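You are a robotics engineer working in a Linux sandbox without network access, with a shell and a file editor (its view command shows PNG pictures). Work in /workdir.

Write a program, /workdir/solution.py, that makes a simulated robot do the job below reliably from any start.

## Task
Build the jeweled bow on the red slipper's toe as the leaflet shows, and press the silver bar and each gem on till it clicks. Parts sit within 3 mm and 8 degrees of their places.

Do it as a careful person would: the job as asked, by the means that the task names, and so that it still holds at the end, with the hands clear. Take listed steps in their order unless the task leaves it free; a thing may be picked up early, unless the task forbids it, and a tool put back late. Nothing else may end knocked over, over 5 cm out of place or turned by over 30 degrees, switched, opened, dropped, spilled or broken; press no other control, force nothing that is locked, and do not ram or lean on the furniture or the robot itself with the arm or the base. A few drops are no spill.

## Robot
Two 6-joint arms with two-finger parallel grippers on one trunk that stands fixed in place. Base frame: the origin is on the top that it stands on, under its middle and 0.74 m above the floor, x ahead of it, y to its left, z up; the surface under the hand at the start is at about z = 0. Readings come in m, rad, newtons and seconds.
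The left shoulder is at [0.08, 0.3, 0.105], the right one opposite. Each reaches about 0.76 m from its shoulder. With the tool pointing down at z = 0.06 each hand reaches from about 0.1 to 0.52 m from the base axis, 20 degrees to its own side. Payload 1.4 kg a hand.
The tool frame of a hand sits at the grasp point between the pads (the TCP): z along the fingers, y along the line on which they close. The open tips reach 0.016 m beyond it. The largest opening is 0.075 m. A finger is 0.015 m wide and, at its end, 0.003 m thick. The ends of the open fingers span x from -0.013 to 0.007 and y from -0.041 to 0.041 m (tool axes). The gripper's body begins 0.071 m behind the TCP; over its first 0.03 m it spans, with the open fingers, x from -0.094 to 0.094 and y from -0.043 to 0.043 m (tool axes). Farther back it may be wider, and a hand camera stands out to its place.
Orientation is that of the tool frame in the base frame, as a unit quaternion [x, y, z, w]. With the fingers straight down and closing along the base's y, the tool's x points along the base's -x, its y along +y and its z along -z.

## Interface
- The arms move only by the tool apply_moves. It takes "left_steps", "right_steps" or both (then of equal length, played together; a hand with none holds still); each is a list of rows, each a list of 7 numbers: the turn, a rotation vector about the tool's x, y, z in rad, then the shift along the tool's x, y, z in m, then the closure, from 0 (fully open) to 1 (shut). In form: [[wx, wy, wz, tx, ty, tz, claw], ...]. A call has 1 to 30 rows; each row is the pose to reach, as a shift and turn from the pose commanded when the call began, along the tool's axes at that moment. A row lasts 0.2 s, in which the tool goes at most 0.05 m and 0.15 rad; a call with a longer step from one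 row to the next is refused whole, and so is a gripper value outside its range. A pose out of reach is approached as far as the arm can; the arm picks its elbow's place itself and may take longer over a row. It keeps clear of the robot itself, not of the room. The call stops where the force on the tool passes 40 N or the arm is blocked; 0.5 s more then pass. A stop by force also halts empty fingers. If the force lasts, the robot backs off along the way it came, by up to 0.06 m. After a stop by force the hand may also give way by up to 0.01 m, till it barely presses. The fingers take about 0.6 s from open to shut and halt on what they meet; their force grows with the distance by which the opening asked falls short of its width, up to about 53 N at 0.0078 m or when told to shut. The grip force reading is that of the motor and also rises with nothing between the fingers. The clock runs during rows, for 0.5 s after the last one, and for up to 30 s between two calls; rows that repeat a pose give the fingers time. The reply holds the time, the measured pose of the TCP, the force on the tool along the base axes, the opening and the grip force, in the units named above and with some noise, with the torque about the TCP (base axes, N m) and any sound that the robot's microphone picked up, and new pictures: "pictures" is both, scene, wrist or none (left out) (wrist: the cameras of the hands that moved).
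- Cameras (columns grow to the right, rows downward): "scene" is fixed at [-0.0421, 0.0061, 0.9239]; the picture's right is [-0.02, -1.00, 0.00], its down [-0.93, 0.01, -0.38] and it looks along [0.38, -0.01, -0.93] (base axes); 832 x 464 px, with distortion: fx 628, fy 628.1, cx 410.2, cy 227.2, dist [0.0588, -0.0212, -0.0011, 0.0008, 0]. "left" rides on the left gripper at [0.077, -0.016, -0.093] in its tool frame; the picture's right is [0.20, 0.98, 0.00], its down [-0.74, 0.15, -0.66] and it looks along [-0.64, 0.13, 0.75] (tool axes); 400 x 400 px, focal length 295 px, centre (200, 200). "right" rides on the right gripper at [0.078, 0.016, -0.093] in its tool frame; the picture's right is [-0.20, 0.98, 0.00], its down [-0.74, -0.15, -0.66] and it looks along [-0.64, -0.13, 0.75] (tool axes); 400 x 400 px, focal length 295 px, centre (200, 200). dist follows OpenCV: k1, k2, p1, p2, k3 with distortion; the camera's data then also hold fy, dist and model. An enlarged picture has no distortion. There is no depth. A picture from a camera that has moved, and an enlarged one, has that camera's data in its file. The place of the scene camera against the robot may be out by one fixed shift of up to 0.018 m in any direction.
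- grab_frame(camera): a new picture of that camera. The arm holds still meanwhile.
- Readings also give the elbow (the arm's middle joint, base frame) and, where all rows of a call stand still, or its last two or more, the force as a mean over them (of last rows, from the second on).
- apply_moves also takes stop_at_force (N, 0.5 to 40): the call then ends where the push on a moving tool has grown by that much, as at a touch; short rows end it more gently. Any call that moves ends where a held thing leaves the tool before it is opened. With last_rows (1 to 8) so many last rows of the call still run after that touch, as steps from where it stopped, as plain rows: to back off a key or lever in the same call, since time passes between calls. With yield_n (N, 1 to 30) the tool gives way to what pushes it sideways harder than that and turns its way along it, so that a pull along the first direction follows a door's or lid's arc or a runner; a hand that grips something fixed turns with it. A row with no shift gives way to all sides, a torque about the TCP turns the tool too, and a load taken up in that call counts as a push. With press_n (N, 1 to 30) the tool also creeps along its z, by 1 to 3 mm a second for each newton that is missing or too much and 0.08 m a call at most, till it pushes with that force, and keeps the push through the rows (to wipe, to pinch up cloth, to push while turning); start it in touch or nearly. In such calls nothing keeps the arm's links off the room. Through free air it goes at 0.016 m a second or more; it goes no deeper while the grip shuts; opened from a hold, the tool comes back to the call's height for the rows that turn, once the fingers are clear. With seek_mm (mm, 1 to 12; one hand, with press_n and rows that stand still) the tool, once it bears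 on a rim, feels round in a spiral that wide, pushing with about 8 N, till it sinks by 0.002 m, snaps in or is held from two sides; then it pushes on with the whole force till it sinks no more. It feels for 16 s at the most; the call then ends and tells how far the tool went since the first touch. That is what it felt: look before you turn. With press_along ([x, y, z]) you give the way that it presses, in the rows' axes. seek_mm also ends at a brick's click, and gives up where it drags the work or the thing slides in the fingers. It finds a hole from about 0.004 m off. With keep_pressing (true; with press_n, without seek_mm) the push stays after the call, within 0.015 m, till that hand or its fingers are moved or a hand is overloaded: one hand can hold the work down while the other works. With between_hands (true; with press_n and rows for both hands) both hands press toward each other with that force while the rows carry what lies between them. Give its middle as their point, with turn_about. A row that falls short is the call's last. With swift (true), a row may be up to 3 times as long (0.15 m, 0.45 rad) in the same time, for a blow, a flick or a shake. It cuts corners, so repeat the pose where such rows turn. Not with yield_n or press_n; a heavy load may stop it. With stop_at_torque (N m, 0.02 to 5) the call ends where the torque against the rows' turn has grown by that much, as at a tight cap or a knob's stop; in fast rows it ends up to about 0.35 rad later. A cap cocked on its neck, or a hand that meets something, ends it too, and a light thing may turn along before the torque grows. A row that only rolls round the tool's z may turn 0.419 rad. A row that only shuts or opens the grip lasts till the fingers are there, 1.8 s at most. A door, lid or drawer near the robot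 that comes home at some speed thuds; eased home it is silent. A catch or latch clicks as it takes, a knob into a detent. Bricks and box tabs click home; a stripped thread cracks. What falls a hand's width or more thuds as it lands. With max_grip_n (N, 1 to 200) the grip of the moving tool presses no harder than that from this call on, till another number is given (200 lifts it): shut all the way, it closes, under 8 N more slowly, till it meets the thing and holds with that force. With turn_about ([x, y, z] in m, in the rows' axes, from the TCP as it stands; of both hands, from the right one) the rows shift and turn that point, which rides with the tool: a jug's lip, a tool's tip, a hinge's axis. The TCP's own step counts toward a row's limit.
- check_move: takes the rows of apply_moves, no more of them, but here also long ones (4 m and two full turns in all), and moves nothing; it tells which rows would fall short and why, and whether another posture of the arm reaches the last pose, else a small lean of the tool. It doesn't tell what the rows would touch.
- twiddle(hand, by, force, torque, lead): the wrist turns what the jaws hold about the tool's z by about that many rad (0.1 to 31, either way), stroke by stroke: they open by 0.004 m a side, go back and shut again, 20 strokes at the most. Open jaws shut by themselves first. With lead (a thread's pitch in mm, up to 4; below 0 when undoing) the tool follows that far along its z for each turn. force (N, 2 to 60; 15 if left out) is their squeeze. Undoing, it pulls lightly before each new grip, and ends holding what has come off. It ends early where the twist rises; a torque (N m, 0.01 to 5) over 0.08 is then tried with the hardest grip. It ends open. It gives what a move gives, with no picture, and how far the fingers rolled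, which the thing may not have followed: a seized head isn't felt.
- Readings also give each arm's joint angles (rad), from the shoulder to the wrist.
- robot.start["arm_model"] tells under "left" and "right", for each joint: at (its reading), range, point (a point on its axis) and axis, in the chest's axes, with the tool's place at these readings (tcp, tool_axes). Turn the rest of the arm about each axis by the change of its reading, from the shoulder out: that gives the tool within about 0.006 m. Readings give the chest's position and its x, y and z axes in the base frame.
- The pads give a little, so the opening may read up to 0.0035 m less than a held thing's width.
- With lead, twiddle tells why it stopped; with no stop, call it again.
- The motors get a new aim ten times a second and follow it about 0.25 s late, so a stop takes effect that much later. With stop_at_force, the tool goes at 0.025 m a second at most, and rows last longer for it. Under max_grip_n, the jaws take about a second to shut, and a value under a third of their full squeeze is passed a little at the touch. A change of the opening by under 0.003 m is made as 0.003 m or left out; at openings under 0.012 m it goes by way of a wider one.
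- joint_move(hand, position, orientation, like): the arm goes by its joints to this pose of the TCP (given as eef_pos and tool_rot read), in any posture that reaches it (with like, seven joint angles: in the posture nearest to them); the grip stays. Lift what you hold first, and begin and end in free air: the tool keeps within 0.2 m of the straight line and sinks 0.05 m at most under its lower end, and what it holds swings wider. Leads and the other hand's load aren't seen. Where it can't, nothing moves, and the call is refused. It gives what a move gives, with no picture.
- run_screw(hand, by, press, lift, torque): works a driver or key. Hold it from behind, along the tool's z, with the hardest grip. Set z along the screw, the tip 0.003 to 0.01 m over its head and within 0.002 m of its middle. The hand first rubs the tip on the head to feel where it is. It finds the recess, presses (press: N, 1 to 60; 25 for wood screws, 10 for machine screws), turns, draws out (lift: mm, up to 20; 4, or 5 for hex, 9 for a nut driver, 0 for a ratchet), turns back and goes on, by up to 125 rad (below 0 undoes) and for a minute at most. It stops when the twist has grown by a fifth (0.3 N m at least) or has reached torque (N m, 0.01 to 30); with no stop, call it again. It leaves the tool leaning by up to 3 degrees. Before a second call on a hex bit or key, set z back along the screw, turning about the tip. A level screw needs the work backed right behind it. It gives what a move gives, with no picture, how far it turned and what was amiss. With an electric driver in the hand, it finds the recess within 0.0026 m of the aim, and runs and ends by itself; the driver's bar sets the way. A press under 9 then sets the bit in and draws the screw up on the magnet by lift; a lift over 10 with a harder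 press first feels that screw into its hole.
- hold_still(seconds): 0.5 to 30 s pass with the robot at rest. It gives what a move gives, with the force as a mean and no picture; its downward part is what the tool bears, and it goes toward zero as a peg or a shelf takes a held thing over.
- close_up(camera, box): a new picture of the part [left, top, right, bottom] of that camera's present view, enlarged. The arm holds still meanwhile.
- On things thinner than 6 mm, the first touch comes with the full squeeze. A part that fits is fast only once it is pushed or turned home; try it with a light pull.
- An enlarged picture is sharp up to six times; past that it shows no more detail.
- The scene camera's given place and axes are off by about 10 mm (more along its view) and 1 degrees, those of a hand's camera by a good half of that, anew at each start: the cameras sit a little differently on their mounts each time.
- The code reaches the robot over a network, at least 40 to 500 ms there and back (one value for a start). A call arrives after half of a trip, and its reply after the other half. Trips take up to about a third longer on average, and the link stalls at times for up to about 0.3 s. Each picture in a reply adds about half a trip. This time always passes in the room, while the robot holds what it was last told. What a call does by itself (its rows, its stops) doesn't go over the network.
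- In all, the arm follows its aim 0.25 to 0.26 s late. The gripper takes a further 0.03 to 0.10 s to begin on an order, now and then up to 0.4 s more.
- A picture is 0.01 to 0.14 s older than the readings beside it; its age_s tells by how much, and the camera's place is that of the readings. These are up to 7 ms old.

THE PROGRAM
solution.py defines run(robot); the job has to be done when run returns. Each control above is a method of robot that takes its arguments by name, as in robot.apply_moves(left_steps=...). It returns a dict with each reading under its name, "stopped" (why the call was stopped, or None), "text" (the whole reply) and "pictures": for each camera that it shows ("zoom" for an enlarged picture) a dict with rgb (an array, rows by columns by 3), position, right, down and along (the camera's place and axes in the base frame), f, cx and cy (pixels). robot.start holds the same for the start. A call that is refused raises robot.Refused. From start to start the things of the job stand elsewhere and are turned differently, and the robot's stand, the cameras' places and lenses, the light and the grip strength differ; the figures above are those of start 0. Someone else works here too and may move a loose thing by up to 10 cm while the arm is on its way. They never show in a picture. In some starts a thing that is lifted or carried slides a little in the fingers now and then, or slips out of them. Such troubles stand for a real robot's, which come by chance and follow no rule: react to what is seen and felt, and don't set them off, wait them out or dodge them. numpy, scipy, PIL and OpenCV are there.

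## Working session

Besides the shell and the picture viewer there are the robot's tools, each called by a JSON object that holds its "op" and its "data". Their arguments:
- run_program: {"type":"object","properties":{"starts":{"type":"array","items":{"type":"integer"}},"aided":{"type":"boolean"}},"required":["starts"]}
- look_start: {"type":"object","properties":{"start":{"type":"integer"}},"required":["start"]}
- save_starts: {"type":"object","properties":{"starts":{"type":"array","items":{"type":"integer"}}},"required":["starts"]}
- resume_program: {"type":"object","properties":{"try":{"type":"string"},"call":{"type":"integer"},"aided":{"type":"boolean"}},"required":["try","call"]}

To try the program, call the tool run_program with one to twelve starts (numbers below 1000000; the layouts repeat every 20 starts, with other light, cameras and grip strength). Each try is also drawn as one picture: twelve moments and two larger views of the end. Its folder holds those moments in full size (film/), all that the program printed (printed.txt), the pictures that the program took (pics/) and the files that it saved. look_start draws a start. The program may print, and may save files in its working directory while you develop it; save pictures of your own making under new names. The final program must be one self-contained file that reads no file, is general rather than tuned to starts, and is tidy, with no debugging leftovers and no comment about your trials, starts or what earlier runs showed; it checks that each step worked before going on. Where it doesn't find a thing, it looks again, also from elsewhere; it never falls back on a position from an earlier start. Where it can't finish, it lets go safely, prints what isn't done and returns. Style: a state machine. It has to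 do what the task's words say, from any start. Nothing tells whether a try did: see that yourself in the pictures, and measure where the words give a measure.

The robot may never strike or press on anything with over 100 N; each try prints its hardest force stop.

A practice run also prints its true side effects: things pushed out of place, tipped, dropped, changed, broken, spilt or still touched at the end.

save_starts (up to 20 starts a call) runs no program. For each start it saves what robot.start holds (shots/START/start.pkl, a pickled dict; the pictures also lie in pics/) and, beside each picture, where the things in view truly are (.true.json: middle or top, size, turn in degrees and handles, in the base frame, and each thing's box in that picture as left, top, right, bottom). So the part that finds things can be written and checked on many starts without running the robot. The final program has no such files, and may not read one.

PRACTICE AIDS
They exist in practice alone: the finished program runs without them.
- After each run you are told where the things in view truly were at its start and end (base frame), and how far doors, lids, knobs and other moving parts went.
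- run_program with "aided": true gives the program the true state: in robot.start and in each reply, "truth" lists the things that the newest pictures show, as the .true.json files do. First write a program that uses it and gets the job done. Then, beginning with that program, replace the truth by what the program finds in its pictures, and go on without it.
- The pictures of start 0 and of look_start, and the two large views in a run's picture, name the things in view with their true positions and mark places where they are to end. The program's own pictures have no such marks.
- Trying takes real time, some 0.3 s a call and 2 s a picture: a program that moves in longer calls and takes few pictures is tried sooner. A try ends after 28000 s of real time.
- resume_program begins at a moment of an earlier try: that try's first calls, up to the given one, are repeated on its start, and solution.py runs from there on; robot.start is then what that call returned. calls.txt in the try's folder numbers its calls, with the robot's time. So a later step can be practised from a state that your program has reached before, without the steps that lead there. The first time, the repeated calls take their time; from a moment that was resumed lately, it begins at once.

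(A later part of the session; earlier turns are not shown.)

{"op": "run_program", "data": {"starts": [601,602,605,606,608,611,612,613,615,616,617,618]}}

```text
start 601: the program ran to its end; ended at 563 s after 239 calls; force stops 0; side effects: none; picture: runs/039_start601/film.png
truly, at the start (base frame, m): ribbon tail piece middle [0.295, 0.285, 0.023], turned -90.0 degrees; large bow middle [0.425, 0.35, 0.024], turned -90.0 degrees; small bow middle [0.435, -0.03, 0.023], turned -90.0 degrees; setting bar middle [0.31, 0.38, 0.024], turned 0.0 degrees; square gem middle [0.464, 0.072, 0.018], turned -28.0 degrees; round gem middle [0.374, -0.11, 0.018], turned 36.0 degrees; round gem middle [0.256, -0.074, 0.021], turned 160.0 degrees; round gem middle [0.232, -0.037, 0.006], turned -79.0 degrees; round gem middle [0.376, 0.034, 0.018], turned 90.0 degrees; flat glitter slipper middle [0.36, 0.16, 0.048], turned -90.0 degrees; bow work board middle [0.36, 0.16, 0.014], turned -90.0 degrees; bow leaflet middle [0.611, 0.13, 0.133], turned -92.0 degrees
truly, at the end (base frame, m): ribbon tail piece middle [0.278, 0.159, 0.064], turned -90.0 degrees; large bow middle [0.298, 0.159, 0.07], turned 90.0 degrees; small bow middle [0.298, 0.159, 0.077], turned -91.0 degrees; setting bar middle [0.298, 0.159, 0.085], turned -91.0 degrees; square gem middle [0.298, 0.159, 0.092], turned -91.0 degrees; round gem middle [0.298, 0.179, 0.092], turned -16.0 degrees; round gem middle [0.298, 0.14, 0.092], turned -136.0 degrees; round gem middle [0.297, 0.122, 0.092], turned 134.0 degrees; round gem middle [0.299, 0.196, 0.092], turned -16.0 degrees; flat glitter slipper middle [0.36, 0.159, 0.048], turned -90.0 degrees; bow work board middle [0.36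, 0.16, 0.014], turned -90.0 degrees; bow leaflet middle [0.611, 0.13, 0.133], turned -92.0 degrees

start 602: the program ran to its end; ended at 500 s after 217 calls; force stops 0; side effects: none; picture: runs/039_start602/film.png
truly, at the start (base frame, m): ribbon tail piece middle [0.295, 0.335, 0.023], turned -90.0 degrees; large bow middle [0.425, 0.4, 0.024], turned -90.0 degrees; setting bar middle [0.31, 0.43, 0.024], turned 0.0 degrees; square gem middle [0.409, 0.286, 0.018], turned -69.0 degrees; flat glitter slipper middle [0.36, 0.21, 0.048], turned -90.0 degrees; bow work board middle [0.36, 0.21, 0.014], turned -90.0 degrees; bow leaflet middle [0.607, 0.225, 0.133], turned -86.0 degrees
truly, at the end (base frame, m): ribbon tail piece middle [0.278, 0.208, 0.064], turned -90.0 degrees; large bow middle [0.298, 0.208, 0.07], turned -90.0 degrees; small bow middle [0.298, 0.208, 0.077], turned -90.0 degrees; setting bar middle [0.298, 0.208, 0.085], turned -90.0 degrees; square gem middle [0.298, 0.208, 0.092], turned 0.0 degrees; round gem middle [0.298, 0.189, 0.092], turned -15.0 degrees; round gem middle [0.297, 0.228, 0.092], turned -105.0 degrees; round gem middle [0.298, 0.171, 0.092], turned 104.0 degrees; flat glitter slipper middle [0.36, 0.208, 0.048], turned -90.0 degrees; bow work board middle [0.36, 0.21, 0.014], turned -90.0 degrees; bow leaflet middle [0.607, 0.225, 0.133], turned -86.0 degrees

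start 605: the program ran to its end; ended at 798 s after 329 calls; force stops 0; side effects: none; picture: runs/039_start605/film.png
truly, at the start (base frame, m): ribbon tail piece middle [0.245, 0.335, 0.023], turned -90.0 degrees; large bow middle [0.375, 0.4, 0.024], turned -90.0 degrees; small bow middle [0.385, 0.02, 0.023], turned -90.0 degrees; setting bar middle [0.26, 0.43, 0.024], turned 0.0 degrees; square gem middle [0.373, 0.31, 0.018], turned 18.0 degrees; round gem middle [0.327, -0.043, 0.018], turned -29.0 degrees; round gem middle [0.22, 0.119, 0.02], turned -125.0 degrees; round gem middle [0.184, 0.006, 0.006], turned -102.0 degrees; flat glitter slipper middle [0.31, 0.21, 0.048], turned -90.0 degrees; bow work board middle [0.31, 0.21, 0.014], turned -90.0 degrees; bow leaflet middle [0.559, 0.336, 0.133], turned -93.0 degrees
truly, at the end (base frame, m): ribbon tail piece middle [0.228, 0.209, 0.064], turned -90.0 degrees; large bow middle [0.248, 0.209, 0.07], turned -90.0 degrees; small bow middle [0.248, 0.209, 0.077], turned -90.0 degrees; setting bar middle [0.248, 0.209, 0.085], turned -91.0 degrees; square gem middle [0.248, 0.209, 0.092], turned -92.0 degrees; round gem middle [0.249, 0.228, 0.092], turned -137.0 degrees; round gem middle [0.248, 0.189, 0.092], turned 43.0 degrees; round gem middle [0.249, 0.246, 0.092], turned 164.0 degrees; round gem middle [0.247, 0.172, 0.092], turned 103.0 degrees; flat glitter slipper middle [0.31, 0.209, 0.048], turned -90.0 degrees; bow work board middle [0.31, 0.21, 0.014], turned -90.0 degrees; bow leaflet middle [0.559, 0.336, 0.133], turned -93.0 degrees
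Setback: the fingers do not get round the blue gem
Setback: the fingers do not get round the blue gem

start 606: the program ran to its end; ended at 644 s after 231 calls; force stops 0; side effects: none; picture: runs/039_start606/film.png
truly, at the start (base frame, m): ribbon tail piece middle [0.245, 0.185, 0.023], turned -90.0 degrees; large bow middle [0.375, 0.25, 0.024], turned -90.0 degrees; small bow middle [0.385, -0.13, 0.023], turned -90.0 degrees; setting bar middle [0.26, 0.28, 0.024], turned 0.0 degrees; square gem middle [0.368, -0.052, 0.018], turned 178.0 degrees; round gem middle [0.192, -0.126, 0.018], turned -116.0 degrees; round gem middle [0.343, -0.196, 0.018], turned -43.0 degrees; round gem middle [0.182, -0.06, 0.006], turned 98.0 degrees; round gem middle [0.401, 0.167, 0.018], turned 60.0 degrees; bow leaflet middle [0.555, 0.119, 0.133], turned -91.0 degrees; flat glitter slipper middle [0.31, 0.06, 0.048], turned -90.0 degrees; bow work board middle [0.31, 0.06, 0.014], turned -90.0 degrees
truly, at the end (base frame, m): ribbon tail piece middle [0.225, 0.058, 0.064], turned -89.0 degrees; large bow middle [0.245, 0.058, 0.07], turned 91.0 degrees; small bow middle [0.245, 0.058, 0.077], turned -90.0 degrees; setting bar middle [0.245, 0.058, 0.085], turned -90.0 degrees; square gem middle [0.245, 0.058, 0.092], turned 180.0 degrees; round gem middle [0.245, 0.039, 0.092], turned -46.0 degrees; round gem middle [0.245, 0.078, 0.092], turned 14.0 degrees; round gem middle [0.245, 0.021, 0.092], turned -45.0 degrees; round gem middle [0.246, 0.095, 0.092], turned 45.0 degrees; flat glitter slipper middle [0.307, 0.059, 0.048], turned -89.0 degrees; bow work board middle [0.31, 0.06, 0.014], turned -90.0 degrees; bow leaflet middle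 [0.555, 0.119, 0.133], turned -91.0 degrees

start 608: the program ran to its end; ended at 574 s after 248 calls; force stops 0; side effects: none; picture: runs/039_start608/film.png
truly, at the start (base frame, m): ribbon tail piece middle [0.195, 0.435, 0.023], turned -90.0 degrees; large bow middle [0.325, 0.5, 0.024], turned -90.0 degrees; small bow middle [0.335, 0.12, 0.023], turned -90.0 degrees; setting bar middle [0.21, 0.53, 0.024], turned 0.0 degrees; square gem middle [0.407, 0.121, 0.006], turned 12.0 degrees; round gem middle [0.272, 0.04, 0.018], turned 137.0 degrees; round gem middle [0.163, 0.085, 0.021], turned 157.0 degrees; round gem middle [0.18, 0.235, 0.018], turned -137.0 degrees; round gem middle [0.289, 0.243, 0.018], turned 135.0 degrees; bow leaflet middle [0.517, 0.297, 0.133], turned -91.0 degrees; flat glitter slipper middle [0.26, 0.31, 0.048], turned -90.0 degrees; bow work board middle [0.26, 0.31, 0.014], turned -90.0 degrees
truly, at the end (base frame, m): ribbon tail piece middle [0.178, 0.312, 0.064], turned -91.0 degrees; large bow middle [0.198, 0.311, 0.07], turned -91.0 degrees; small bow middle [0.198, 0.311, 0.077], turned 89.0 degrees; setting bar middle [0.198, 0.311, 0.085], turned 89.0 degrees; square gem middle [0.198, 0.311, 0.092], turned 179.0 degrees; round gem middle [0.198, 0.33, 0.092], turned -46.0 degrees; round gem middle [0.198, 0.291, 0.092], turned -137.0 degrees; round gem middle [0.197, 0.274, 0.092], turned -138.0 degrees; round gem middle [0.199, 0.348, 0.092], turned -76.0 degrees; flat glitter slipper middle [0.26, 0.31, 0.048], turned -91.0 degrees; bow work board middle [0.26, 0.31, 0.014], turned -90.0 degrees; bow leaflet middle [0.517, 0.297, 0.133], turned -91.0 degrees

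start 611: the program ran to its end; ended at 530 s after 229 calls; force stops 0; side effects: none; picture: runs/039_start611/film.png
truly, at the start (base frame, m): ribbon tail piece middle [0.245, 0.435, 0.023], turned -90.0 degrees; large bow middle [0.375, 0.5, 0.024], turned -90.0 degrees; small bow middle [0.385, 0.12, 0.023], turned -90.0 degrees; setting bar middle [0.26, 0.53, 0.024], turned 0.0 degrees; square gem middle [0.326, 0.171, 0.019], turned -40.0 degrees; round gem middle [0.211, 0.134, 0.021], turned 93.0 degrees; round gem middle [0.207, 0.227, 0.018], turned -169.0 degrees; round gem middle [0.199, 0.098, 0.02], turned 102.0 degrees; round gem middle [0.367, 0.214, 0.018], turned -11.0 degrees; flat glitter slipper middle [0.31, 0.31, 0.048], turned -90.0 degrees; bow work board middle [0.31, 0.31, 0.014], turned -90.0 degrees
truly, at the end (base frame, m): ribbon tail piece middle [0.23, 0.308, 0.064], turned -89.0 degrees; large bow middle [0.25, 0.308, 0.07], turned -89.0 degrees; small bow middle [0.25, 0.308, 0.077], turned -89.0 degrees; setting bar middle [0.25, 0.309, 0.085], turned -91.0 degrees; square gem middle [0.25, 0.309, 0.092], turned 90.0 degrees; round gem middle [0.25, 0.328, 0.092], turned -107.0 degrees; round gem middle [0.25, 0.289, 0.092], turned -166.0 degrees; round gem middle [0.25, 0.272, 0.092], turned -15.0 degrees; round gem middle [0.251, 0.346, 0.092], turned -16.0 degrees; flat glitter slipper middle [0.312, 0.309, 0.048], turned -89.0 degrees; bow work board middle [0.31, 0.31, 0.014], turned -90.0 degrees

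start 612: the program ran to its end; ended at 538 s after 224 calls; force stops 0; side effects: none; picture: runs/039_start612/film.png
truly, at the start (base frame, m): ribbon tail piece middle [0.245, 0.435, 0.023], turned -90.0 degrees; large bow middle [0.375, 0.5, 0.024], turned -90.0 degrees; small bow middle [0.385, 0.12, 0.023], turned -90.0 degrees; setting bar middle [0.26, 0.53, 0.024], turned 0.0 degrees; square gem middle [0.362, 0.211, 0.018], turned -93.0 degrees; round gem middle [0.219, 0.134, 0.021], turned 55.0 degrees; round gem middle [0.179, 0.075, 0.006], turned -68.0 degrees; round gem middle [0.215, 0.044, 0.018], turned 5.0 degrees; round gem middle [0.312, 0.183, 0.021], turned 132.0 degrees; flat glitter slipper middle [0.31, 0.31, 0.048], turned -90.0 degrees; bow work board middle [0.31, 0.31, 0.014], turned -90.0 degrees; bow leaflet middle [0.559, 0.264, 0.133], turned -87.0 degrees
truly, at the end (base frame, m): ribbon tail piece middle [0.228, 0.307, 0.064], turned -89.0 degrees; large bow middle [0.249, 0.307, 0.07], turned -89.0 degrees; small bow middle [0.249, 0.307, 0.077], turned -89.0 degrees; setting bar middle [0.248, 0.308, 0.085], turned -89.0 degrees; square gem middle [0.248, 0.308, 0.092], turned 1.0 degrees; round gem middle [0.249, 0.288, 0.092], turned -105.0 degrees; round gem middle [0.248, 0.327, 0.092], turned -163.0 degrees; round gem middle [0.248, 0.345, 0.092], turned -164.0 degrees; round gem middle [0.249, 0.271, 0.092], turned -15.0 degrees; flat glitter slipper middle [0.31, 0.309, 0.048], turned -89.0 degrees; bow work board middle [0.31, 0.31, 0.014], turned -90.0 degrees; bow leaflet middle [0.559, 0.264, 0.133], turned -87.0 degrees

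start 613: the program ran to its end; ended at 713 s after 256 calls; force stops 0; side effects: none; picture: runs/039_start613/film.png
truly, at the start (base frame, m): ribbon tail piece middle [0.295, 0.335, 0.023], turned -90.0 degrees; large bow middle [0.425, 0.4, 0.024], turned -90.0 degrees; small bow middle [0.435, 0.02, 0.023], turned -90.0 degrees; setting bar middle [0.31, 0.43, 0.024], turned 0.0 degrees; square gem middle [0.351, 0.031, 0.021], turned 41.0 degrees; round gem middle [0.389, -0.025, 0.018], turned -8.0 degrees; round gem middle [0.402, -0.129, 0.006], turned 6.0 degrees; round gem middle [0.225, -0.061, 0.006], turned 57.0 degrees; round gem middle [0.511, 0.123, 0.007], turned 127.0 degrees; flat glitter slipper middle [0.36, 0.21, 0.048], turned -90.0 degrees; bow work board middle [0.36, 0.21, 0.014], turned -90.0 degrees; bow leaflet middle [0.615, 0.158, 0.133], turned -91.0 degrees
truly, at the end (base frame, m): ribbon tail piece middle [0.281, 0.207, 0.064], turned -89.0 degrees; large bow middle [0.301, 0.207, 0.07], turned -89.0 degrees; small bow middle [0.301, 0.207, 0.077], turned -89.0 degrees; setting bar middle [0.301, 0.208, 0.085], turned -89.0 degrees; square gem middle [0.301, 0.208, 0.092], turned -179.0 degrees; round gem middle [0.3, 0.227, 0.092], turned 17.0 degrees; round gem middle [0.301, 0.188, 0.092], turned -45.0 degrees; round gem middle [0.301, 0.171, 0.092], turned 135.0 degrees; round gem middle [0.3, 0.245, 0.092], turned 136.0 degrees; flat glitter slipper middle [0.363, 0.208, 0.048], turned -90.0 degrees; bow work board middle [0.36, 0.21, 0.014], turned -90.0 degrees; bow leaflet middle [0.615, 0.158, 0.133], turned -91.0 degrees

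start 615: the program ran to its end; ended at 784 s after 314 calls; force stops 0; side effects: none; picture: runs/039_start615/film.png
truly, at the start (base frame, m): ribbon tail piece middle [0.245, 0.435, 0.023], turned -90.0 degrees; large bow middle [0.375, 0.5, 0.024], turned -90.0 degrees; small bow middle [0.385, 0.12, 0.023], turned -90.0 degrees; setting bar middle [0.26, 0.53, 0.024], turned 0.0 degrees; square gem middle [0.458, 0.251, 0.006], turned 177.0 degrees; round gem middle [0.201, 0.178, 0.02], turned -109.0 degrees; round gem middle [0.211, 0.219, 0.02], turned -82.0 degrees; round gem middle [0.237, 0.107, 0.021], turned -109.0 degrees; round gem middle [0.451, 0.481, 0.006], turned 75.0 degrees; flat glitter slipper middle [0.31, 0.31, 0.048], turned -90.0 degrees; bow work board middle [0.31, 0.31, 0.014], turned -90.0 degrees
truly, at the end (base frame, m): ribbon tail piece middle [0.228, 0.307, 0.064], turned -90.0 degrees; large bow middle [0.248, 0.307, 0.07], turned -90.0 degrees; small bow middle [0.248, 0.307, 0.077], turned -89.0 degrees; setting bar middle [0.248, 0.307, 0.085], turned -91.0 degrees; square gem middle [0.248, 0.307, 0.092], turned -1.0 degrees; round gem middle [0.248, 0.288, 0.092], turned 134.0 degrees; round gem middle [0.248, 0.327, 0.092], turned 44.0 degrees; round gem middle [0.248, 0.344, 0.092], turned 74.0 degrees; round gem middle [0.247, 0.27, 0.092], turned 44.0 degrees; flat glitter slipper middle [0.31, 0.308, 0.048], turned -90.0 degrees; bow work board middle [0.31, 0.31, 0.014], turned -90.0 degrees

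start 616: the program ran to its end; ended at 496 s after 204 calls; force stops 0; side effects: none; picture: runs/039_start616/film.png
truly, at the start (base frame, m): ribbon tail piece middle [0.195, 0.385, 0.023], turned -90.0 degrees; large bow middle [0.325, 0.45, 0.024], turned -90.0 degrees; small bow middle [0.335, 0.07, 0.023], turned -90.0 degrees; setting bar middle [0.21, 0.48, 0.024], turned 0.0 degrees; square gem middle [0.234, 0.128, 0.021], turned 143.0 degrees; round gem middle [0.148, 0.005, 0.018], turned 55.0 degrees; round gem middle [0.165, 0.058, 0.021], turned 165.0 degrees; round gem middle [0.322, -0.003, 0.018], turned -25.0 degrees; round gem middle [0.249, 0.349, 0.018], turned -149.0 degrees; flat glitter slipper middle [0.26, 0.26, 0.048], turned -90.0 degrees; bow work board middle [0.26, 0.26, 0.014], turned -90.0 degrees
truly, at the end (base frame, m): ribbon tail piece middle [0.18, 0.257, 0.064], turned -90.0 degrees; large bow middle [0.201, 0.257, 0.07], turned 90.0 degrees; small bow middle [0.201, 0.257, 0.077], turned -90.0 degrees; setting bar middle [0.2, 0.257, 0.085], turned -90.0 degrees; square gem middle [0.2, 0.257, 0.092], turned 91.0 degrees; round gem middle [0.2, 0.238, 0.092], turned 75.0 degrees; round gem middle [0.2, 0.277, 0.092], turned -14.0 degrees; round gem middle [0.2, 0.22, 0.092], turned -45.0 degrees; round gem middle [0.2, 0.294, 0.092], turned -15.0 degrees; flat glitter slipper middle [0.262, 0.258, 0.048], turned -89.0 degrees; bow work board middle [0.26, 0.26, 0.014], turned -90.0 degrees

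start 617: the program ran to its end; ended at 537 s after 216 calls; force stops 0; side effects: none; picture: runs/039_start617/film.png
truly, at the start (base frame, m): ribbon tail piece middle [0.295, 0.435, 0.023], turned -90.0 degrees; large bow middle [0.425, 0.5, 0.024], turned -90.0 degrees; small bow middle [0.435, 0.12, 0.023], turned -90.0 degrees; setting bar middle [0.31, 0.53, 0.024], turned 0.0 degrees; square gem middle [0.331, 0.228, 0.018], turned 46.0 degrees; round gem middle [0.426, -0.025, 0.006], turned 43.0 degrees; round gem middle [0.257, 0.172, 0.021], turned -114.0 degrees; round gem middle [0.373, 0.008, 0.006], turned 135.0 degrees; round gem middle [0.365, 0.384, 0.018], turned -128.0 degrees; flat glitter slipper middle [0.36, 0.31, 0.048], turned -90.0 degrees; bow work board middle [0.36, 0.31, 0.014], turned -90.0 degrees
truly, at the end (base frame, m): ribbon tail piece middle [0.277, 0.308, 0.064], turned -89.0 degrees; large bow middle [0.297, 0.309, 0.07], turned -89.0 degrees; small bow middle [0.297, 0.309, 0.077], turned -89.0 degrees; setting bar middle [0.297, 0.309, 0.085], turned -90.0 degrees; square gem middle [0.297, 0.309, 0.092], turned 0.0 degrees; round gem middle [0.297, 0.329, 0.092], turned -75.0 degrees; round gem middle [0.297, 0.29, 0.092], turned 135.0 degrees; round gem middle [0.298, 0.272, 0.092], turned -135.0 degrees; round gem middle [0.297, 0.346, 0.092], turned -164.0 degrees; flat glitter slipper middle [0.359, 0.309, 0.048], turned -90.0 degrees; bow work board middle [0.36, 0.31, 0.014], turned -90.0 degrees

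start 618: the program ran to its end; ended at 500 s after 200 calls; force stops 0; side effects: none; picture: runs/039_start618/film.png
truly, at the start (base frame, m): ribbon tail piece middle [0.245, 0.285, 0.023], turned -90.0 degrees; large bow middle [0.375, 0.35, 0.024], turned -90.0 degrees; small bow middle [0.385, -0.03, 0.023], turned -90.0 degrees; setting bar middle [0.26, 0.38, 0.024], turned 0.0 degrees; square gem middle [0.361, 0.073, 0.018], turned -108.0 degrees; round gem middle [0.193, -0.02, 0.018], turned 57.0 degrees; round gem middle [0.235, -0.058, 0.021], turned 127.0 degrees; round gem middle [0.261, -0.103, 0.018], turned 77.0 degrees; round gem middle [0.427, 0.001, 0.018], turned 28.0 degrees; flat glitter slipper middle [0.31, 0.16, 0.048], turned -90.0 degrees; bow work board middle [0.31, 0.16, 0.014], turned -90.0 degrees; bow leaflet middle [0.571, 0.08, 0.133], turned -88.0 degrees
truly, at the end (base frame, m): ribbon tail piece middle [0.227, 0.16, 0.064], turned -91.0 degrees; large bow middle [0.247, 0.159, 0.07], turned 89.0 degrees; small bow middle [0.247, 0.159, 0.077], turned -91.0 degrees; setting bar middle [0.247, 0.16, 0.085], turned -90.0 degrees; square gem middle [0.247, 0.16, 0.092], turned 180.0 degrees; round gem middle [0.247, 0.179, 0.092], turned -135.0 degrees; round gem middle [0.247, 0.14, 0.092], turned 165.0 degrees; round gem middle [0.247, 0.197, 0.092], turned 135.0 degrees; round gem middle [0.247, 0.123, 0.092], turned -135.0 degrees; flat glitter slipper middle [0.309, 0.16, 0.048], turned -90.0 degrees; bow work board middle [0.31, 0.16, 0.014], turned -90.0 degrees; bow leaflet middle [0.571, 0.08, 0.133], turned -88.0 degrees
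```

```bash
cd /workdir && cp -r src keep/src_039; for d in runs/039_*; do echo $d snaps $(grep -c 'snap' $d/trace.txt) pops $(grep -c 'pop' $d/trace.txt) $(grep -oE '^(EXAMINE|TAMP|RETRY|SET_DOWN|SEARCH|RECOVER)' $d/trace.txt | sort | uniq -c | tr -s ' \n' ' '); done; n=$(grep -n '!!' runs/039_start605/trace.txt | head -1 | cut -d: -f1); sed -n "$((n-28)),$((n+62))p" runs/039_start605/trace.txt | cut -c1-170
```

```text
runs/039_start601 snaps 6 pops 0 2 SET_DOWN
runs/039_start602 snaps 6 pops 0 1 SET_DOWN
runs/039_start605 snaps 6 pops 0 1 EXAMINE 2 RECOVER 4 SET_DOWN 1 TAMP
runs/039_start606 snaps 6 pops 0 1 EXAMINE 1 SET_DOWN
runs/039_start608 snaps 7 pops 1 1 EXAMINE 3 SET_DOWN 1 TAMP
runs/039_start611 snaps 6 pops 0 1 SET_DOWN
runs/039_start612 snaps 6 pops 0 1 EXAMINE 1 SET_DOWN
runs/039_start613 snaps 6 pops 0 3 SEARCH 3 SET_DOWN
runs/039_start615 snaps 6 pops 0 7 SET_DOWN
runs/039_start616 snaps 6 pops 0 1 EXAMINE 2 SEARCH
runs/039_start617 snaps 6 pops 0 1 SET_DOWN
runs/039_start618 snaps 6 pops 0 1 EXAMINE
THINK step 7 #188 t 429
   plan left cost 48.2 tool x [-0.77 -0.04 -0.64] z [ 0.64  0.03 -0.77] open 21 rest [ -64.77 -151.98   24.16] tilt 105 1.3s
APPROACH step 7 #188 t 429
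   travel #189 l to [-134.48 -204.05   48.09] off [-1.03 -0.32  3.12 -0.38  0.5  -0.05] F [ 0.7 -0.8  1. ] w 20.2 
   look o077 left 0.83 146 moved [-0.11 -0.18 -0.13  0.04  0.02 -0.08] 
   gem_pose blue gem 2 mid [-125.26 -203.52    6.27] tilt 180 az -0 miss 0.43 lead 0.37
   thing o078 blue gem 0.99 237 moved [-0.18  0.04  0.    0.02  0.03  0.5 ] at [-125.44 -203.48    6.25] tilt 180 yaw 168
   #191 SHORT ["left hand would fall short: row 1 (row 1: the arm would meet the robot's body; short by 0.015 m and 0.0 rad; no clear posture reaches the last pose from h
THINK step 7 #191 t 432
   plan right cost 50.6 tool x [0.87 0.05 0.5 ] z [ 0.5   0.03 -0.87] open 21 rest [ -67.06 -180.09   24.71] tilt 110 1.4s
   travel #192 l to [-10.91  87.67 194.63] off [ 0.67 -1.29 -4.35  0.49  0.77  0.06] F [ 0.2 -0.2 -2. ] w 20.2 
   travel #195 r to [ -29.96 -145.64  162.06] off [-0.59 -4.06  0.62 -0.56 -0.63  0.3 ] F [-2.  -2.7 -1.5] w 49.9 
   look o079 right 0.96 239 moved [11.    3.89  6.12 -0.8  -1.17 -1.45] 
   travel #196 r to [-137.59 -196.8   151.31] off [ 1.65  5.04 -2.68  0.42  0.15 -0.76] F [2.  4.9 1.9] w 49.9 
   look o080 right 0.97 223 moved [-2.38  0.66 -0.65  0.75 -0.46 -0.19] 
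APPROACH step 7 #196 t 452
   travel #198 r to [-132.33 -203.85   49.46] off [ 1.09 -0.34  0.11  0.29  0.34 -0.55] F [0.  0.3 0.2] w 20.8 
   look o081 right 0.96 239 moved [-0.15 -1.65  2.11  0.62 -0.13  0.24] 
   thing o082 blue gem 1.00 221 moved [-0.89  0.47  0.01  0.    0.01  0.09] at [-126.34 -203.01    6.26] tilt 180 yaw 168
PICK step 7 #200 t 462
   settle #201 r to [-133.22 -203.39   31.46] off [ 0.18 -0.07 -0.46 -0.09  0.01 -0.  ] F [-0.7 -0.8  0.3] w 20.8 
   settle #202 r to [-133.22 -203.38   19.46] off [ 1.12 -0.54  5.65 -0.29 -0.94  0.05] F [-2.2  1.1  4.5] w 20.8 
   settle #203 r to [-133.22 -203.39   31.46] off [-0.3   0.17 -2.45 -0.25  0.    0.19] F [ 0.6  0.3 -0.6] w 20.8 
   settle #204 r to [-133.22 -203.38   15.51] off [ 1.3  -0.07  9.62 -0.03 -1.29  0.  ] F [-3.9 -0.5  3.6] w 20.8 
   settle #205 r to [-133.22 -203.39   31.46] off [-0.03 -1.68 -0.86 -0.52  0.1  -0.12] F [ 0.7 -4.3 -2. ] w 20.8 
   settle #206 r to [-133.22 -203.38   15.46] off [ 0.31  1.26  9.17  0.49 -1.38  0.26] F [-3.9  0.4  2.8] w 21.1 
   settle #207 r to [-133.22 -203.39   31.46] off [ 0.58  0.   -0.05  0.02 -0.1   0.02] F [ 0.3  0.7 -0.3] w 20.8 
   settle #208 r to [-133.22 -203.38   15.46] off [ 0.93  2.77  9.75  0.98 -1.37  0.15] F [-0.8 -1.8  3.8] w 20.8 
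  !! Trouble('the fingers do not get round the blue gem')
RECOVER step 7 #208 t 488
   line #209 r to [-115.65 -200.62   50.18] off [-2.52 -0.95 -5.23 -0.39  0.38  0.14] F [-0.4 -0.5 -2.5] w 20.8 
LOCATE step 7 #209 t 490
   travel #211 r to [ -11.81 -508.29  191.91] off [-0.33 -0.9  -4.59 -0.04  0.68  0.66] F [ 1.1  0.4 -1.1] w 20.8 
   travel #212 l to [-136.72 -190.74   76.16] off [-0.15  0.84  4.73 -0.43 -0.33 -0.47] F [ 1.1 -0.2  1.4] w 50.2 
   look o083 left 0.93 203 moved [-0.42 -0.5   0.74 -0.07  0.08  0.13] 
   gem_pose blue gem 1 mid [-125.99 -203.67    6.25] tilt 180 az 0 miss 0.41 lead 0.16
   thing o084 blue gem 0.89 193 moved [-0.23 -0.01  0.01 -0.01  0.01 -4.03] at [-126.23 -203.67    6.26] tilt 180 yaw 168
THINK step 7 #213 t 504
   plan right cost 45.7 tool x [-0.86 -0.05 -0.5 ] z [ 0.5   0.03 -0.87] open 21 rest [ -67.17 -179.91   25.18] tilt 115 2.8s
   travel #214 l to [-10.65  87.31 195.28] off [ 1.15 -2.18 -4.48  0.2   0.75  0.13] F [ 0.6 -0.1 -2.2] w 50.2 
APPROACH step 7 #214 t 511
   travel #215 r to [-133.11 -204.09   49.46] off [ 1.94  0.84  6.17  0.88  0.38 -0.14] F [ 0.6 -0.1  1.9] w 20.8 
   look o085 right 0.94 218 moved [ 0.82 -0.24  0.42  0.33  0.22 -0.01] 
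   gem_pose blue gem 2 mid [-126.   -203.52    6.32] tilt 180 az 0 miss 0.42 lead 0.22
   thing o086 blue gem 0.97 225 moved [-0.33  0.    0.01 -0.02  0.01 -2.14] at [-126.33 -203.52    6.26] tilt 180 yaw 168
PICK step 7 #217 t 515
   settle #218 r to [-133.22 -203.86   31.46] off [ 0.81  1.25  2.47  0.46 -0.21 -0.32] F [ 0.6  0.5 -1. ] w 20.8 
   settle #219 r to [-133.22 -203.86   19.46] off [-1.09  2.72  4.09  0.61 -0.2   0.43] F [ 0.2 -1.   2.9] w 20.8 
   settle #220 r to [-133.22 -203.86   31.46] off [-1.77 -1.73 -2.78 -0.46  0.33  0.03] F [-0.1 -2.8 -2. ] w 20.8 
   settle #221 r to [-133.22 -203.86   16.6 ] off [ 0.7   0.59  7.38  0.4  -0.46  0.37] F [-1.7 -1.5  3. ] w 20.8 
   settle #222 r to [-133.22 -203.86   31.46] off [ 1.1   1.8   1.36  0.44 -0.1   0.15] F [ 0.5  1.6 -0.7] w 20.8 
   settle #223 r to [-133.22 -203.86   15.46] off [ 1.1   2.06  8.74  0.79 -0.66  0.23] F [-0.9 -0.4  4.3] w 20.8 
   settle #224 r to [-133.22 -203.86   31.46] off [ 0.41 -0.01  0.25 -0.09 -0.12  0.01] F [-0.6 -1.2 -1.2] w 20.8 
   settle #225 r to [-133.22 -203.86   15.46] off [ 0.92  1.41  8.62  0.5  -0.57  0.04] F [-1.2 -0.3  5. ] w 20.8 
  !! Trouble('the fingers do not get round the blue gem')
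RECOVER step 7 #225 t 541
   line #226 r to [-132.3  -202.45   54.08] off [-0.69 -1.22 -4.98 -0.96  0.29  0.2 ] F [-0.6 -1.6 -2.7] w 20.8 
LOCATE step 7 #226 t 544
   travel #227 r to [-131.39 -207.07   77.94] off [-0.65 -0.11  2.17  0.19 -0.62  0.05] F [-2.5 -3.2 -1. ] w 49.9 
   look o087 right 0.97 235 moved [-0.28  0.06  0.08 -0.11 -0.11  0.1 ] 
   gem_pose blue gem 1 mid [-126.33 -203.45    6.25] tilt 180 az -0 miss 0.33 lead 0.09
   thing o088 blue gem 0.93 194 moved [-0.18 -0.06  0.    0.    0.02  0.52] at [-126.51 -203.51    6.25] tilt 180 yaw 168
   travel #229 r to [-122.13 -207.88   77.93] off [ 2.6  -3.78  1.53 -0.29 -0.31 -1.02] F [-0.9 -0.9 -0.6] w 49.9 
   look o089 right 0.95 227 moved [ 0.56  1.17  0.1  -0.38  0.25  0.03] 
   gem_pose blue gem 2 mid [-126.35 -203.34    6.45] tilt 180 az -0 miss 0.30 lead 0.11
   thing o090 blue gem 0.85 173 moved [ 0.16  0.15  0.01 -0.02  0.01  0.02] at [-126.19 -203.2     6.26] tilt 180 yaw 168
   travel #231 r to [  -6.92 -509.35  195.22] off [ 0.52  2.93 -2.66  0.47  0.63  0.94] F [-0.1  0.3 -1.7] w 49.9 
   travel #232 l to [-136.57 -190.93   76.17] off [ 0.93  1.84  5.06 -0.29 -0.37 -0.31] F [1.4 1.5 3. ] w 50.2 
   look o091 left 0.92 195 moved [-0.08 -0.14  0.13 -0.03  0.04  0.01] 
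   gem_pose blue gem 2 mid [-126.25 -203.4     6.69] tilt 180 az -0 miss 0.37 lead 0.14
   thing o092 blue gem 0.87 188 moved [-0.12 -0.25  0.01  0.    0.01  0.67] at [-126.37 -203.65    6.26] tilt 180 yaw 168
THINK step 7 #233 t 562
   plan right cost 40.3 tool x [ 1.    0.06 -0.  ] z [-0.  0. -1.] open 21 rest [ -67.99 -178.48   27.56] tilt 140 1.2s
   travel #234 l to [-10.58  87.18 195.38] off [ 1.73 -2.04 -4.24  0.24  0.64 -0.18] F [ 0.4 -1.6 -2.9] w 50.2 
APPROACH step 7 #234 t 568
   travel #236 r to [-126.37 -203.65   50.01] off [ 3.59 -0.33  6.37  0.8  -0.46 -1.16] F [-0.1  0.5  1.1] w 20.8 
   look o093 right 0.97 243 moved [ 0.21 -0.43  0.35  0.12  0.15  0.01] 
   thing o094 blue gem 0.95 198 moved [ 0.02  0.39  0.   -0.01  0.01  0.19] at [-126.35 -203.25    6.25] tilt 180 yaw 168
PICK step 7 #238 t 578
   settle #239 r to [-126.35 -203.25   32.  ] off [-0.1  -0.14  1.39  0.02  0.11  0.1 ] F [ 0.  -0.3 -0.4] w 20.8 
   settle #240 r to [-126.35 -203.25   20.  ] off [ 1.65  1.05  8.59  0.53 -1.01 -0.03] F [-0.8  0.7  3.6] w 20.8 
   settle #241 r to [-126.35 -203.25   32.  ] off [-0.62 -0.33 -0.29 -0.07 -0.12 -0.25] F [ 0.3 -1.4 -1. ] w 20.8 
   settle #242 r to [-126.35 -203.25   16.  ] off [ 0.64  2.42 12.66  0.86 -0.99  0.09] F [-1.7  0.1  7.4] w 20.8 
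   settle #243 r to [-126.35 -203.25   32.  ] off [-0.09  0.17 -0.5  -0.09 -0.01  0.21] F [ 0.1  0.5 -0.4] w 20.8 
   settle #244 r to [-126.35 -203.25   16.  ] off [ 0.85  2.12 12.56  0.86 -0.87 -0.03] F [-1.6  1.5  7.3] w 20.8 
   settle #245 r to [-126.35 -203.25   32.  ] off [ 0.81 -0.43 -0.78 -0.2  -0.13  0.1 ] F [-0.3  1.2 -0.3] w 20.8 
   settle #246 r to [-126.35 -203.25   16.  ] off [-0.3  -0.03  1.44  0.03  0.11  0.1 ] F [-0.2 -1.   0.4] w 20.8 
   line #248 r to [-142.31 -196.38   42.49] off [ 0.73 -2.52 -5.77 -0.76  0.22 -0.03] F [ 0.   0.3 -2.6] w 11.2 
SET_DOWN step 7 #248 t 607
   travel #249 r to [ -66.48 -181.1    61.57] off [-1.62  2.55  5.97  0.45 -1.08  0.73] F [-0.9 -0.3  1.5] w 11.2 
   look o095 right 0.95 216 moved [ 0.57  0.12 -0.14  0.09  0.17  0.2 ] 
```

```bash
cd /workdir && n=$(grep -n 'pop' runs/039_start608/trace.txt | head -1 | cut -d: -f1); sed -n "$((n-14)),$((n+26))p" runs/039_start608/trace.txt | cut -c1-150; grep -E 'plan|^SET_DOWN|gem_pose' runs/039_start615/trace.txt | cut -c1-140 | sed -n 5,60p
```

```text
ALIGN step 5 #161 t 382
   settle #162 l to [-63.    20.09 115.17] off [-0.53  0.44  0.94 -0.02  0.03 -0.11] F [ 0.4 -0.1  0.2] w 12.6 
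   look o059 left 0.96 66 moved [-0.14 -0.   -0.06  0.   -0.05 -0.03] 
   held o060 0.45 51 moved [-0.64  0.12 -0.86  0.93 -1.01 -3.28] at [-1.62  0.12 19.3 ]
   held o061 0.48 54 moved [ -1.89   0.48   2.54   0.18   7.78 -11.55] at [-2.87  0.48 22.7 ]
   stack o062 0.79 187 plate [-62.86   2.4   -1.47]
INSERT step 5 #164 t 385
   settle #165 l to [-61.98  20.59 109.32] off [-1.08  0.44 -0.26 -0.12  0.2   0.22] F [-1.   1.1  1. ] w 12.4 
   settle #166 l to [-61.98  20.59 109.32] off [-1.59  0.05 -0.77  0.04  0.2  -0.1 ] F [ 1.2 -1.2  0. ] w 12.4 
   settle #167 l to [-61.98  20.59 105.32] off [ 0.22 -0.55  0.42  0.05 -0.11  0.23] F [-1.2  0.7  0.6] w 12.4 
PRESS step 5 #167 t 394
     push #168 [-0.48  0.68 -1.23  0.39  0.34 -0.1 ] F [0.1 1.3 9.5] w 12.4  
     push #169 [-0.57  0.8  -1.62  0.64  0.58 -0.02] F [ 1.3  1.5 16.8] w 12.4  
     push #170 [-0.95  0.43 -3.61  0.82  0.9   0.05] F [-2.8  3.9 23.8] w 12.2  snap
     push #171 [ 0.27  0.16 -0.02  0.67 -0.01  0.1 ] F [-1.9 -1.3  1.5] w 12.2  pop
EXAMINE step 5 #171 t 402
   look o063 left 0.94 61 moved [-0.16  0.12  0.05 -0.04  0.03 -0.04] 
   stack o064 0.73 161 plate [-62.08   1.95  -1.5 ]
RELEASE step 5 #173 t 402
   line #175 l to [-61.28  19.9  130.34] off [ 1.03  0.35 -0.15  0.11 -0.13 -0.06] F [-1.4 -1.6 -3.1] w 21.2 
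CHECK step 5 #175 t 406
   settle #176 l to [-60.25  20.25 133.19] off [ 1.22 -0.74  1.24  0.01 -0.4   0.08] F [-0.4  0.4 -0.4] w 60.3 
   look o065 left 0.98 164 moved [ 0.12  0.28 -0.16  0.08  0.03  0.18] 
   stack o066 0.77 172 plate [-62.27   1.64  -1.5 ]
   thing o067 green gem 0.81 56 moved [-0.57 -0.29 -0.23  1.47  2.41  2.18] at [-61.88  20.89  92.51] tilt 3 yaw -161
TAMP step 5 #177 t 408
   travel #178 l to [-61.76  21.03 134.  ] off [ 2.72 -0.59  1.01 -0.32 -0.04 -0.51] F [ 2.3 -0.1  1. ] w 0.0 
   look o068 left 0.98 141 moved [ 0.12 -0.13  0.05 -0.02 -0.05 -0.03] 
   settle #179 l to [-61.76  21.03 120.  ] off [-0.57  0.34 -0.53  0.04  0.08  0.01] F [-0.4 -0.2 -1.4] w 0.0 
   settle #180 l to [-61.76  21.03 113.  ] off [ 1.41  1.21  2.81  0.69 -0.56  0.02] F [-0.4  1.8  3.9] w 0.0 
     push #181 [-0.71  0.72 -1.09 -0.02  0.6   0.01] F [ 0.   0.5 11.3] w 0.0  
     push #182 [-1.5   2.01 -2.38  0.38  1.01  0.14] F [ 2.  -0.2 17.7] w 0.0  snap
     push #183 [-0.44  1.01 -0.8   0.13  0.46  0.06] F [1.1 0.2 1.6] w 0.0  
   line #184 l to [-61.76  21.03 139.  ] off [-0.65  0.29 -2.3   0.21  0.33  0.07] F [-1.7 -1.8 -2.8] w 0.0 
LOCATE step 6 #184 t 424
   travel #185 l to [ -97.16 -216.49   88.05] off [-1.07  2.22 -0.79  0.21  0.82  0.84] F [-1.   2.1 -1. ] w 50.0 
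   look o069 left 1.00 249 moved [ 0.14  0.52 -0.05  0.02  0.1  -0.07] 
   gem_pose green gem 1 mid [ -96.71 -224.92   21.15] tilt 0 az 0 miss 0.26 lead 0.35
   thing o070 green gem 0.94 201 moved [-0.08 -0.09  0.01 -0.01  0.04 -0.71] at [ -96.78 -225.01   21.16] tilt 0 yaw 7
THINK step 6 #186 t 428
   plan left cost 0.7 tool x [ 0.93  0.37 -0.  ] z [-0. -0. -1.] open 24 seat x [0.03 1.   0.  ] 0.8s
   gem_pose red gem 1 mid [148.37 -58.93   6.25] tilt 180 az 0 miss 0.35 lead 0.20
   plan left cost 34.8 tool x [-0.94  0.05 -0.34] z [ 0.34 -0.02 -0.94] open 24 rest [ -31.33 -139.95   27.56] tilt 125 0.9s
   gem_pose red gem 2 mid [148.29 -58.49   6.7 ] tilt 180 az 0 miss 0.35 lead 0.29
SET_DOWN step 4 #96 t 241
   gem_pose red gem 1 mid [ -28.52 -135.27   22.95] tilt 120 az 74 miss 0.57 lead 0.81
   gem_pose red gem 2 mid [ -28.71 -135.08   23.18] tilt 120 az 74 miss 0.47 lead 0.72
   plan left cost 21.7 tool x [ 0.25  0.89 -0.37] z [-0.1  -0.36 -0.93] open 24 rest [ -24.61 -138.11   24.61] tilt 95 1.2s
   gem_pose red gem 2 mid [ -28.91 -135.37   23.69] tilt 120 az 74 miss 0.73 lead 0.27
   gem_pose red gem 1 mid [ -28.9  -136.34   22.95] tilt 120 az 74 miss 1.11 lead 0.12
SET_DOWN step 4 #113 t 292
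   gem_pose red gem 1 mid [ -28.75 -136.5    22.9 ] tilt 90 az 150 miss 0.21 lead 0.96
   plan left cost 4.2 tool x [-0.66  0.39 -0.64] z [ 0.55 -0.32 -0.77] open 24 rest [ -31.4  -135.81   17.63] tilt 15 0.8s
   gem_pose red gem 2 mid [ -28.72 -136.54   22.84] tilt 90 az 150 miss 0.24 lead 0.95
SET_DOWN step 4 #127 t 324
   gem_pose red gem 1 mid [ -30.25 -136.48   21.15] tilt 0 az 0 miss 0.31 lead 0.36
   plan left cost 0.2 tool x [-0.48  0.88  0.  ] z [-0.  0. -1.] open 26 seat x [-0. -1.  0.] 0.2s
   gem_pose red gem 2 mid [ -30.17 -136.3    21.41] tilt 0 az 0 miss 0.26 lead 0.38
   gem_pose green gem 1 mid [-98.53 -90.35  19.48] tilt 23 az 85 miss 0.52 lead 0.34
   gem_pose green gem 2 mid [-98.82 -90.59  19.85] tilt 23 az 85 miss 0.65 lead 0.31
   gem_pose green gem 1 mid [-98.43 -90.7   20.03] tilt 37 az 133 miss 0.86 lead 0.04
   gem_pose green gem 2 mid [-98.83 -90.59  19.86] tilt 23 az 85 miss 0.64 lead 0.31
   gem_pose green gem 1 mid [-98.54 -90.35  19.48] tilt 23 az 85 miss 0.50 lead 0.37
   plan left cost 2.3 tool x [ 0.12  0.97 -0.22] z [ 0.02 -0.22 -0.97] open 24 rest [ -30.  -135.    15.9] tilt 0 1.0s
   gem_pose green gem 2 mid [-98.66 -90.69  20.03] tilt 23 az 85 miss 0.51 lead 0.35
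SET_DOWN step 5 #171 t 444
   gem_pose green gem 1 mid [ -29.01 -136.96   21.15] tilt 0 az 0 miss 0.17 lead 0.46
   plan left cost 0.1 tool x [-0.97  0.26  0.  ] z [-0.  0. -1.] open 24 seat x [-0.01 -1.    0.  ] 0.7s
   gem_pose green gem 2 mid [ -29.08 -136.94   21.11] tilt 0 az 0 miss 0.18 lead 0.49
   gem_pose green gem 1 mid [-108.98 -131.47   19.48] tilt 23 az 169 miss 0.71 lead 0.14
   gem_pose green gem 2 mid [-109.33 -131.99   19.96] tilt 23 az -169 miss 0.65 lead 0.24
   gem_pose green gem 1 mid [-109.26 -132.26   19.56] tilt 23 az -169 miss 0.52 lead 0.40
   gem_pose green gem 2 mid [-109.28 -131.85   20.11] tilt 23 az 169 miss 0.73 lead 0.19
   gem_pose green gem 1 mid [-108.83 -131.65   19.48] tilt 23 az 169 miss 0.72 lead 0.16
   plan left cost 1.5 tool x [-0.92  0.1  -0.37] z [ 0.37 -0.01 -0.93] open 24 rest [ -30.  -135.    15.9] tilt 0 1.6s
   gem_pose green gem 2 mid [-108.82 -131.66   19.41] tilt 23 az 169 miss 0.76 lead 0.13
   gem_pose green gem 1 mid [-108.96 -131.98   19.56] tilt 23 az -169 miss 0.59 lead 0.26
SET_DOWN step 6 #209 t 534
   gem_pose green gem 1 mid [ -29.47 -135.25   21.15] tilt 0 az 0 miss 0.22 lead 0.52
   plan left cost 0.2 tool x [-0.71  0.71  0.  ] z [-0.  0. -1.] open 24 seat x [0.01 1.   0.  ] 0.7s
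   gem_pose green gem 2 mid [ -29.55 -134.89   21.64] tilt 0 az 0 miss 0.21 lead 0.52
   gem_pose blue gem 1 mid [ -72.87 -203.39   21.15] tilt 0 az 0 miss 0.18 lead 0.49
   plan left cost 0.0 tool x [0.06 1.   0.  ] z [ 0.  0. -1.] open 23 seat x [-0.01 -1.    0.  ] 0.8s
   gem_pose blue gem 2 mid [ -72.74 -203.08   21.5 ] tilt 0 az 0 miss 0.17 lead 0.54
   gem_pose blue gem 1 mid [140.91 171.67   6.25] tilt 180 az -0 miss 0.24 lead 0.22
   plan left cost 25.4 tool x [-0.01 -0.77 -0.64] z [ 0.01  0.64 -0.77] open 21 rest [ -33.02 -200.23   24.16] tilt 105 0.9s
   gem_pose blue gem 2 mid [140.96 171.53   6.5 ] tilt 180 az -0 miss 0.25 lead 0.40
SET_DOWN step 8 #271 t 677
   gem_pose blue gem 1 mid [ -27.61 -194.37   21.18] tilt 90 az 60 miss 0.19 lead 0.68
   plan left cost 3.3 tool x [ 0.38  0.66 -0.64] z [-0.32 -0.56 -0.77] open 21 rest [ -51.4  -215.81   17.2 ] tilt 15 1.0s
   gem_pose blue gem 2 mid [ -27.64 -193.93   21.85] tilt 90 az 60 miss 0.19 lead 0.79
SET_DOWN step 8 #286 t 719
   gem_pose blue gem 1 mid [ -51.33 -215.44   21.15] tilt 0 az 0 miss 0.19 lead 0.51
   plan left cost 0.1 tool x [-0.  1.  0.] z [ 0.  0. -1.] open 23 seat x [0.01 1.   0.  ] 0.8s
   gem_pose blue gem 2 mid [ -50.97 -214.88   22.14] tilt 0 az 0 miss 0.18 lead 0.57
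```

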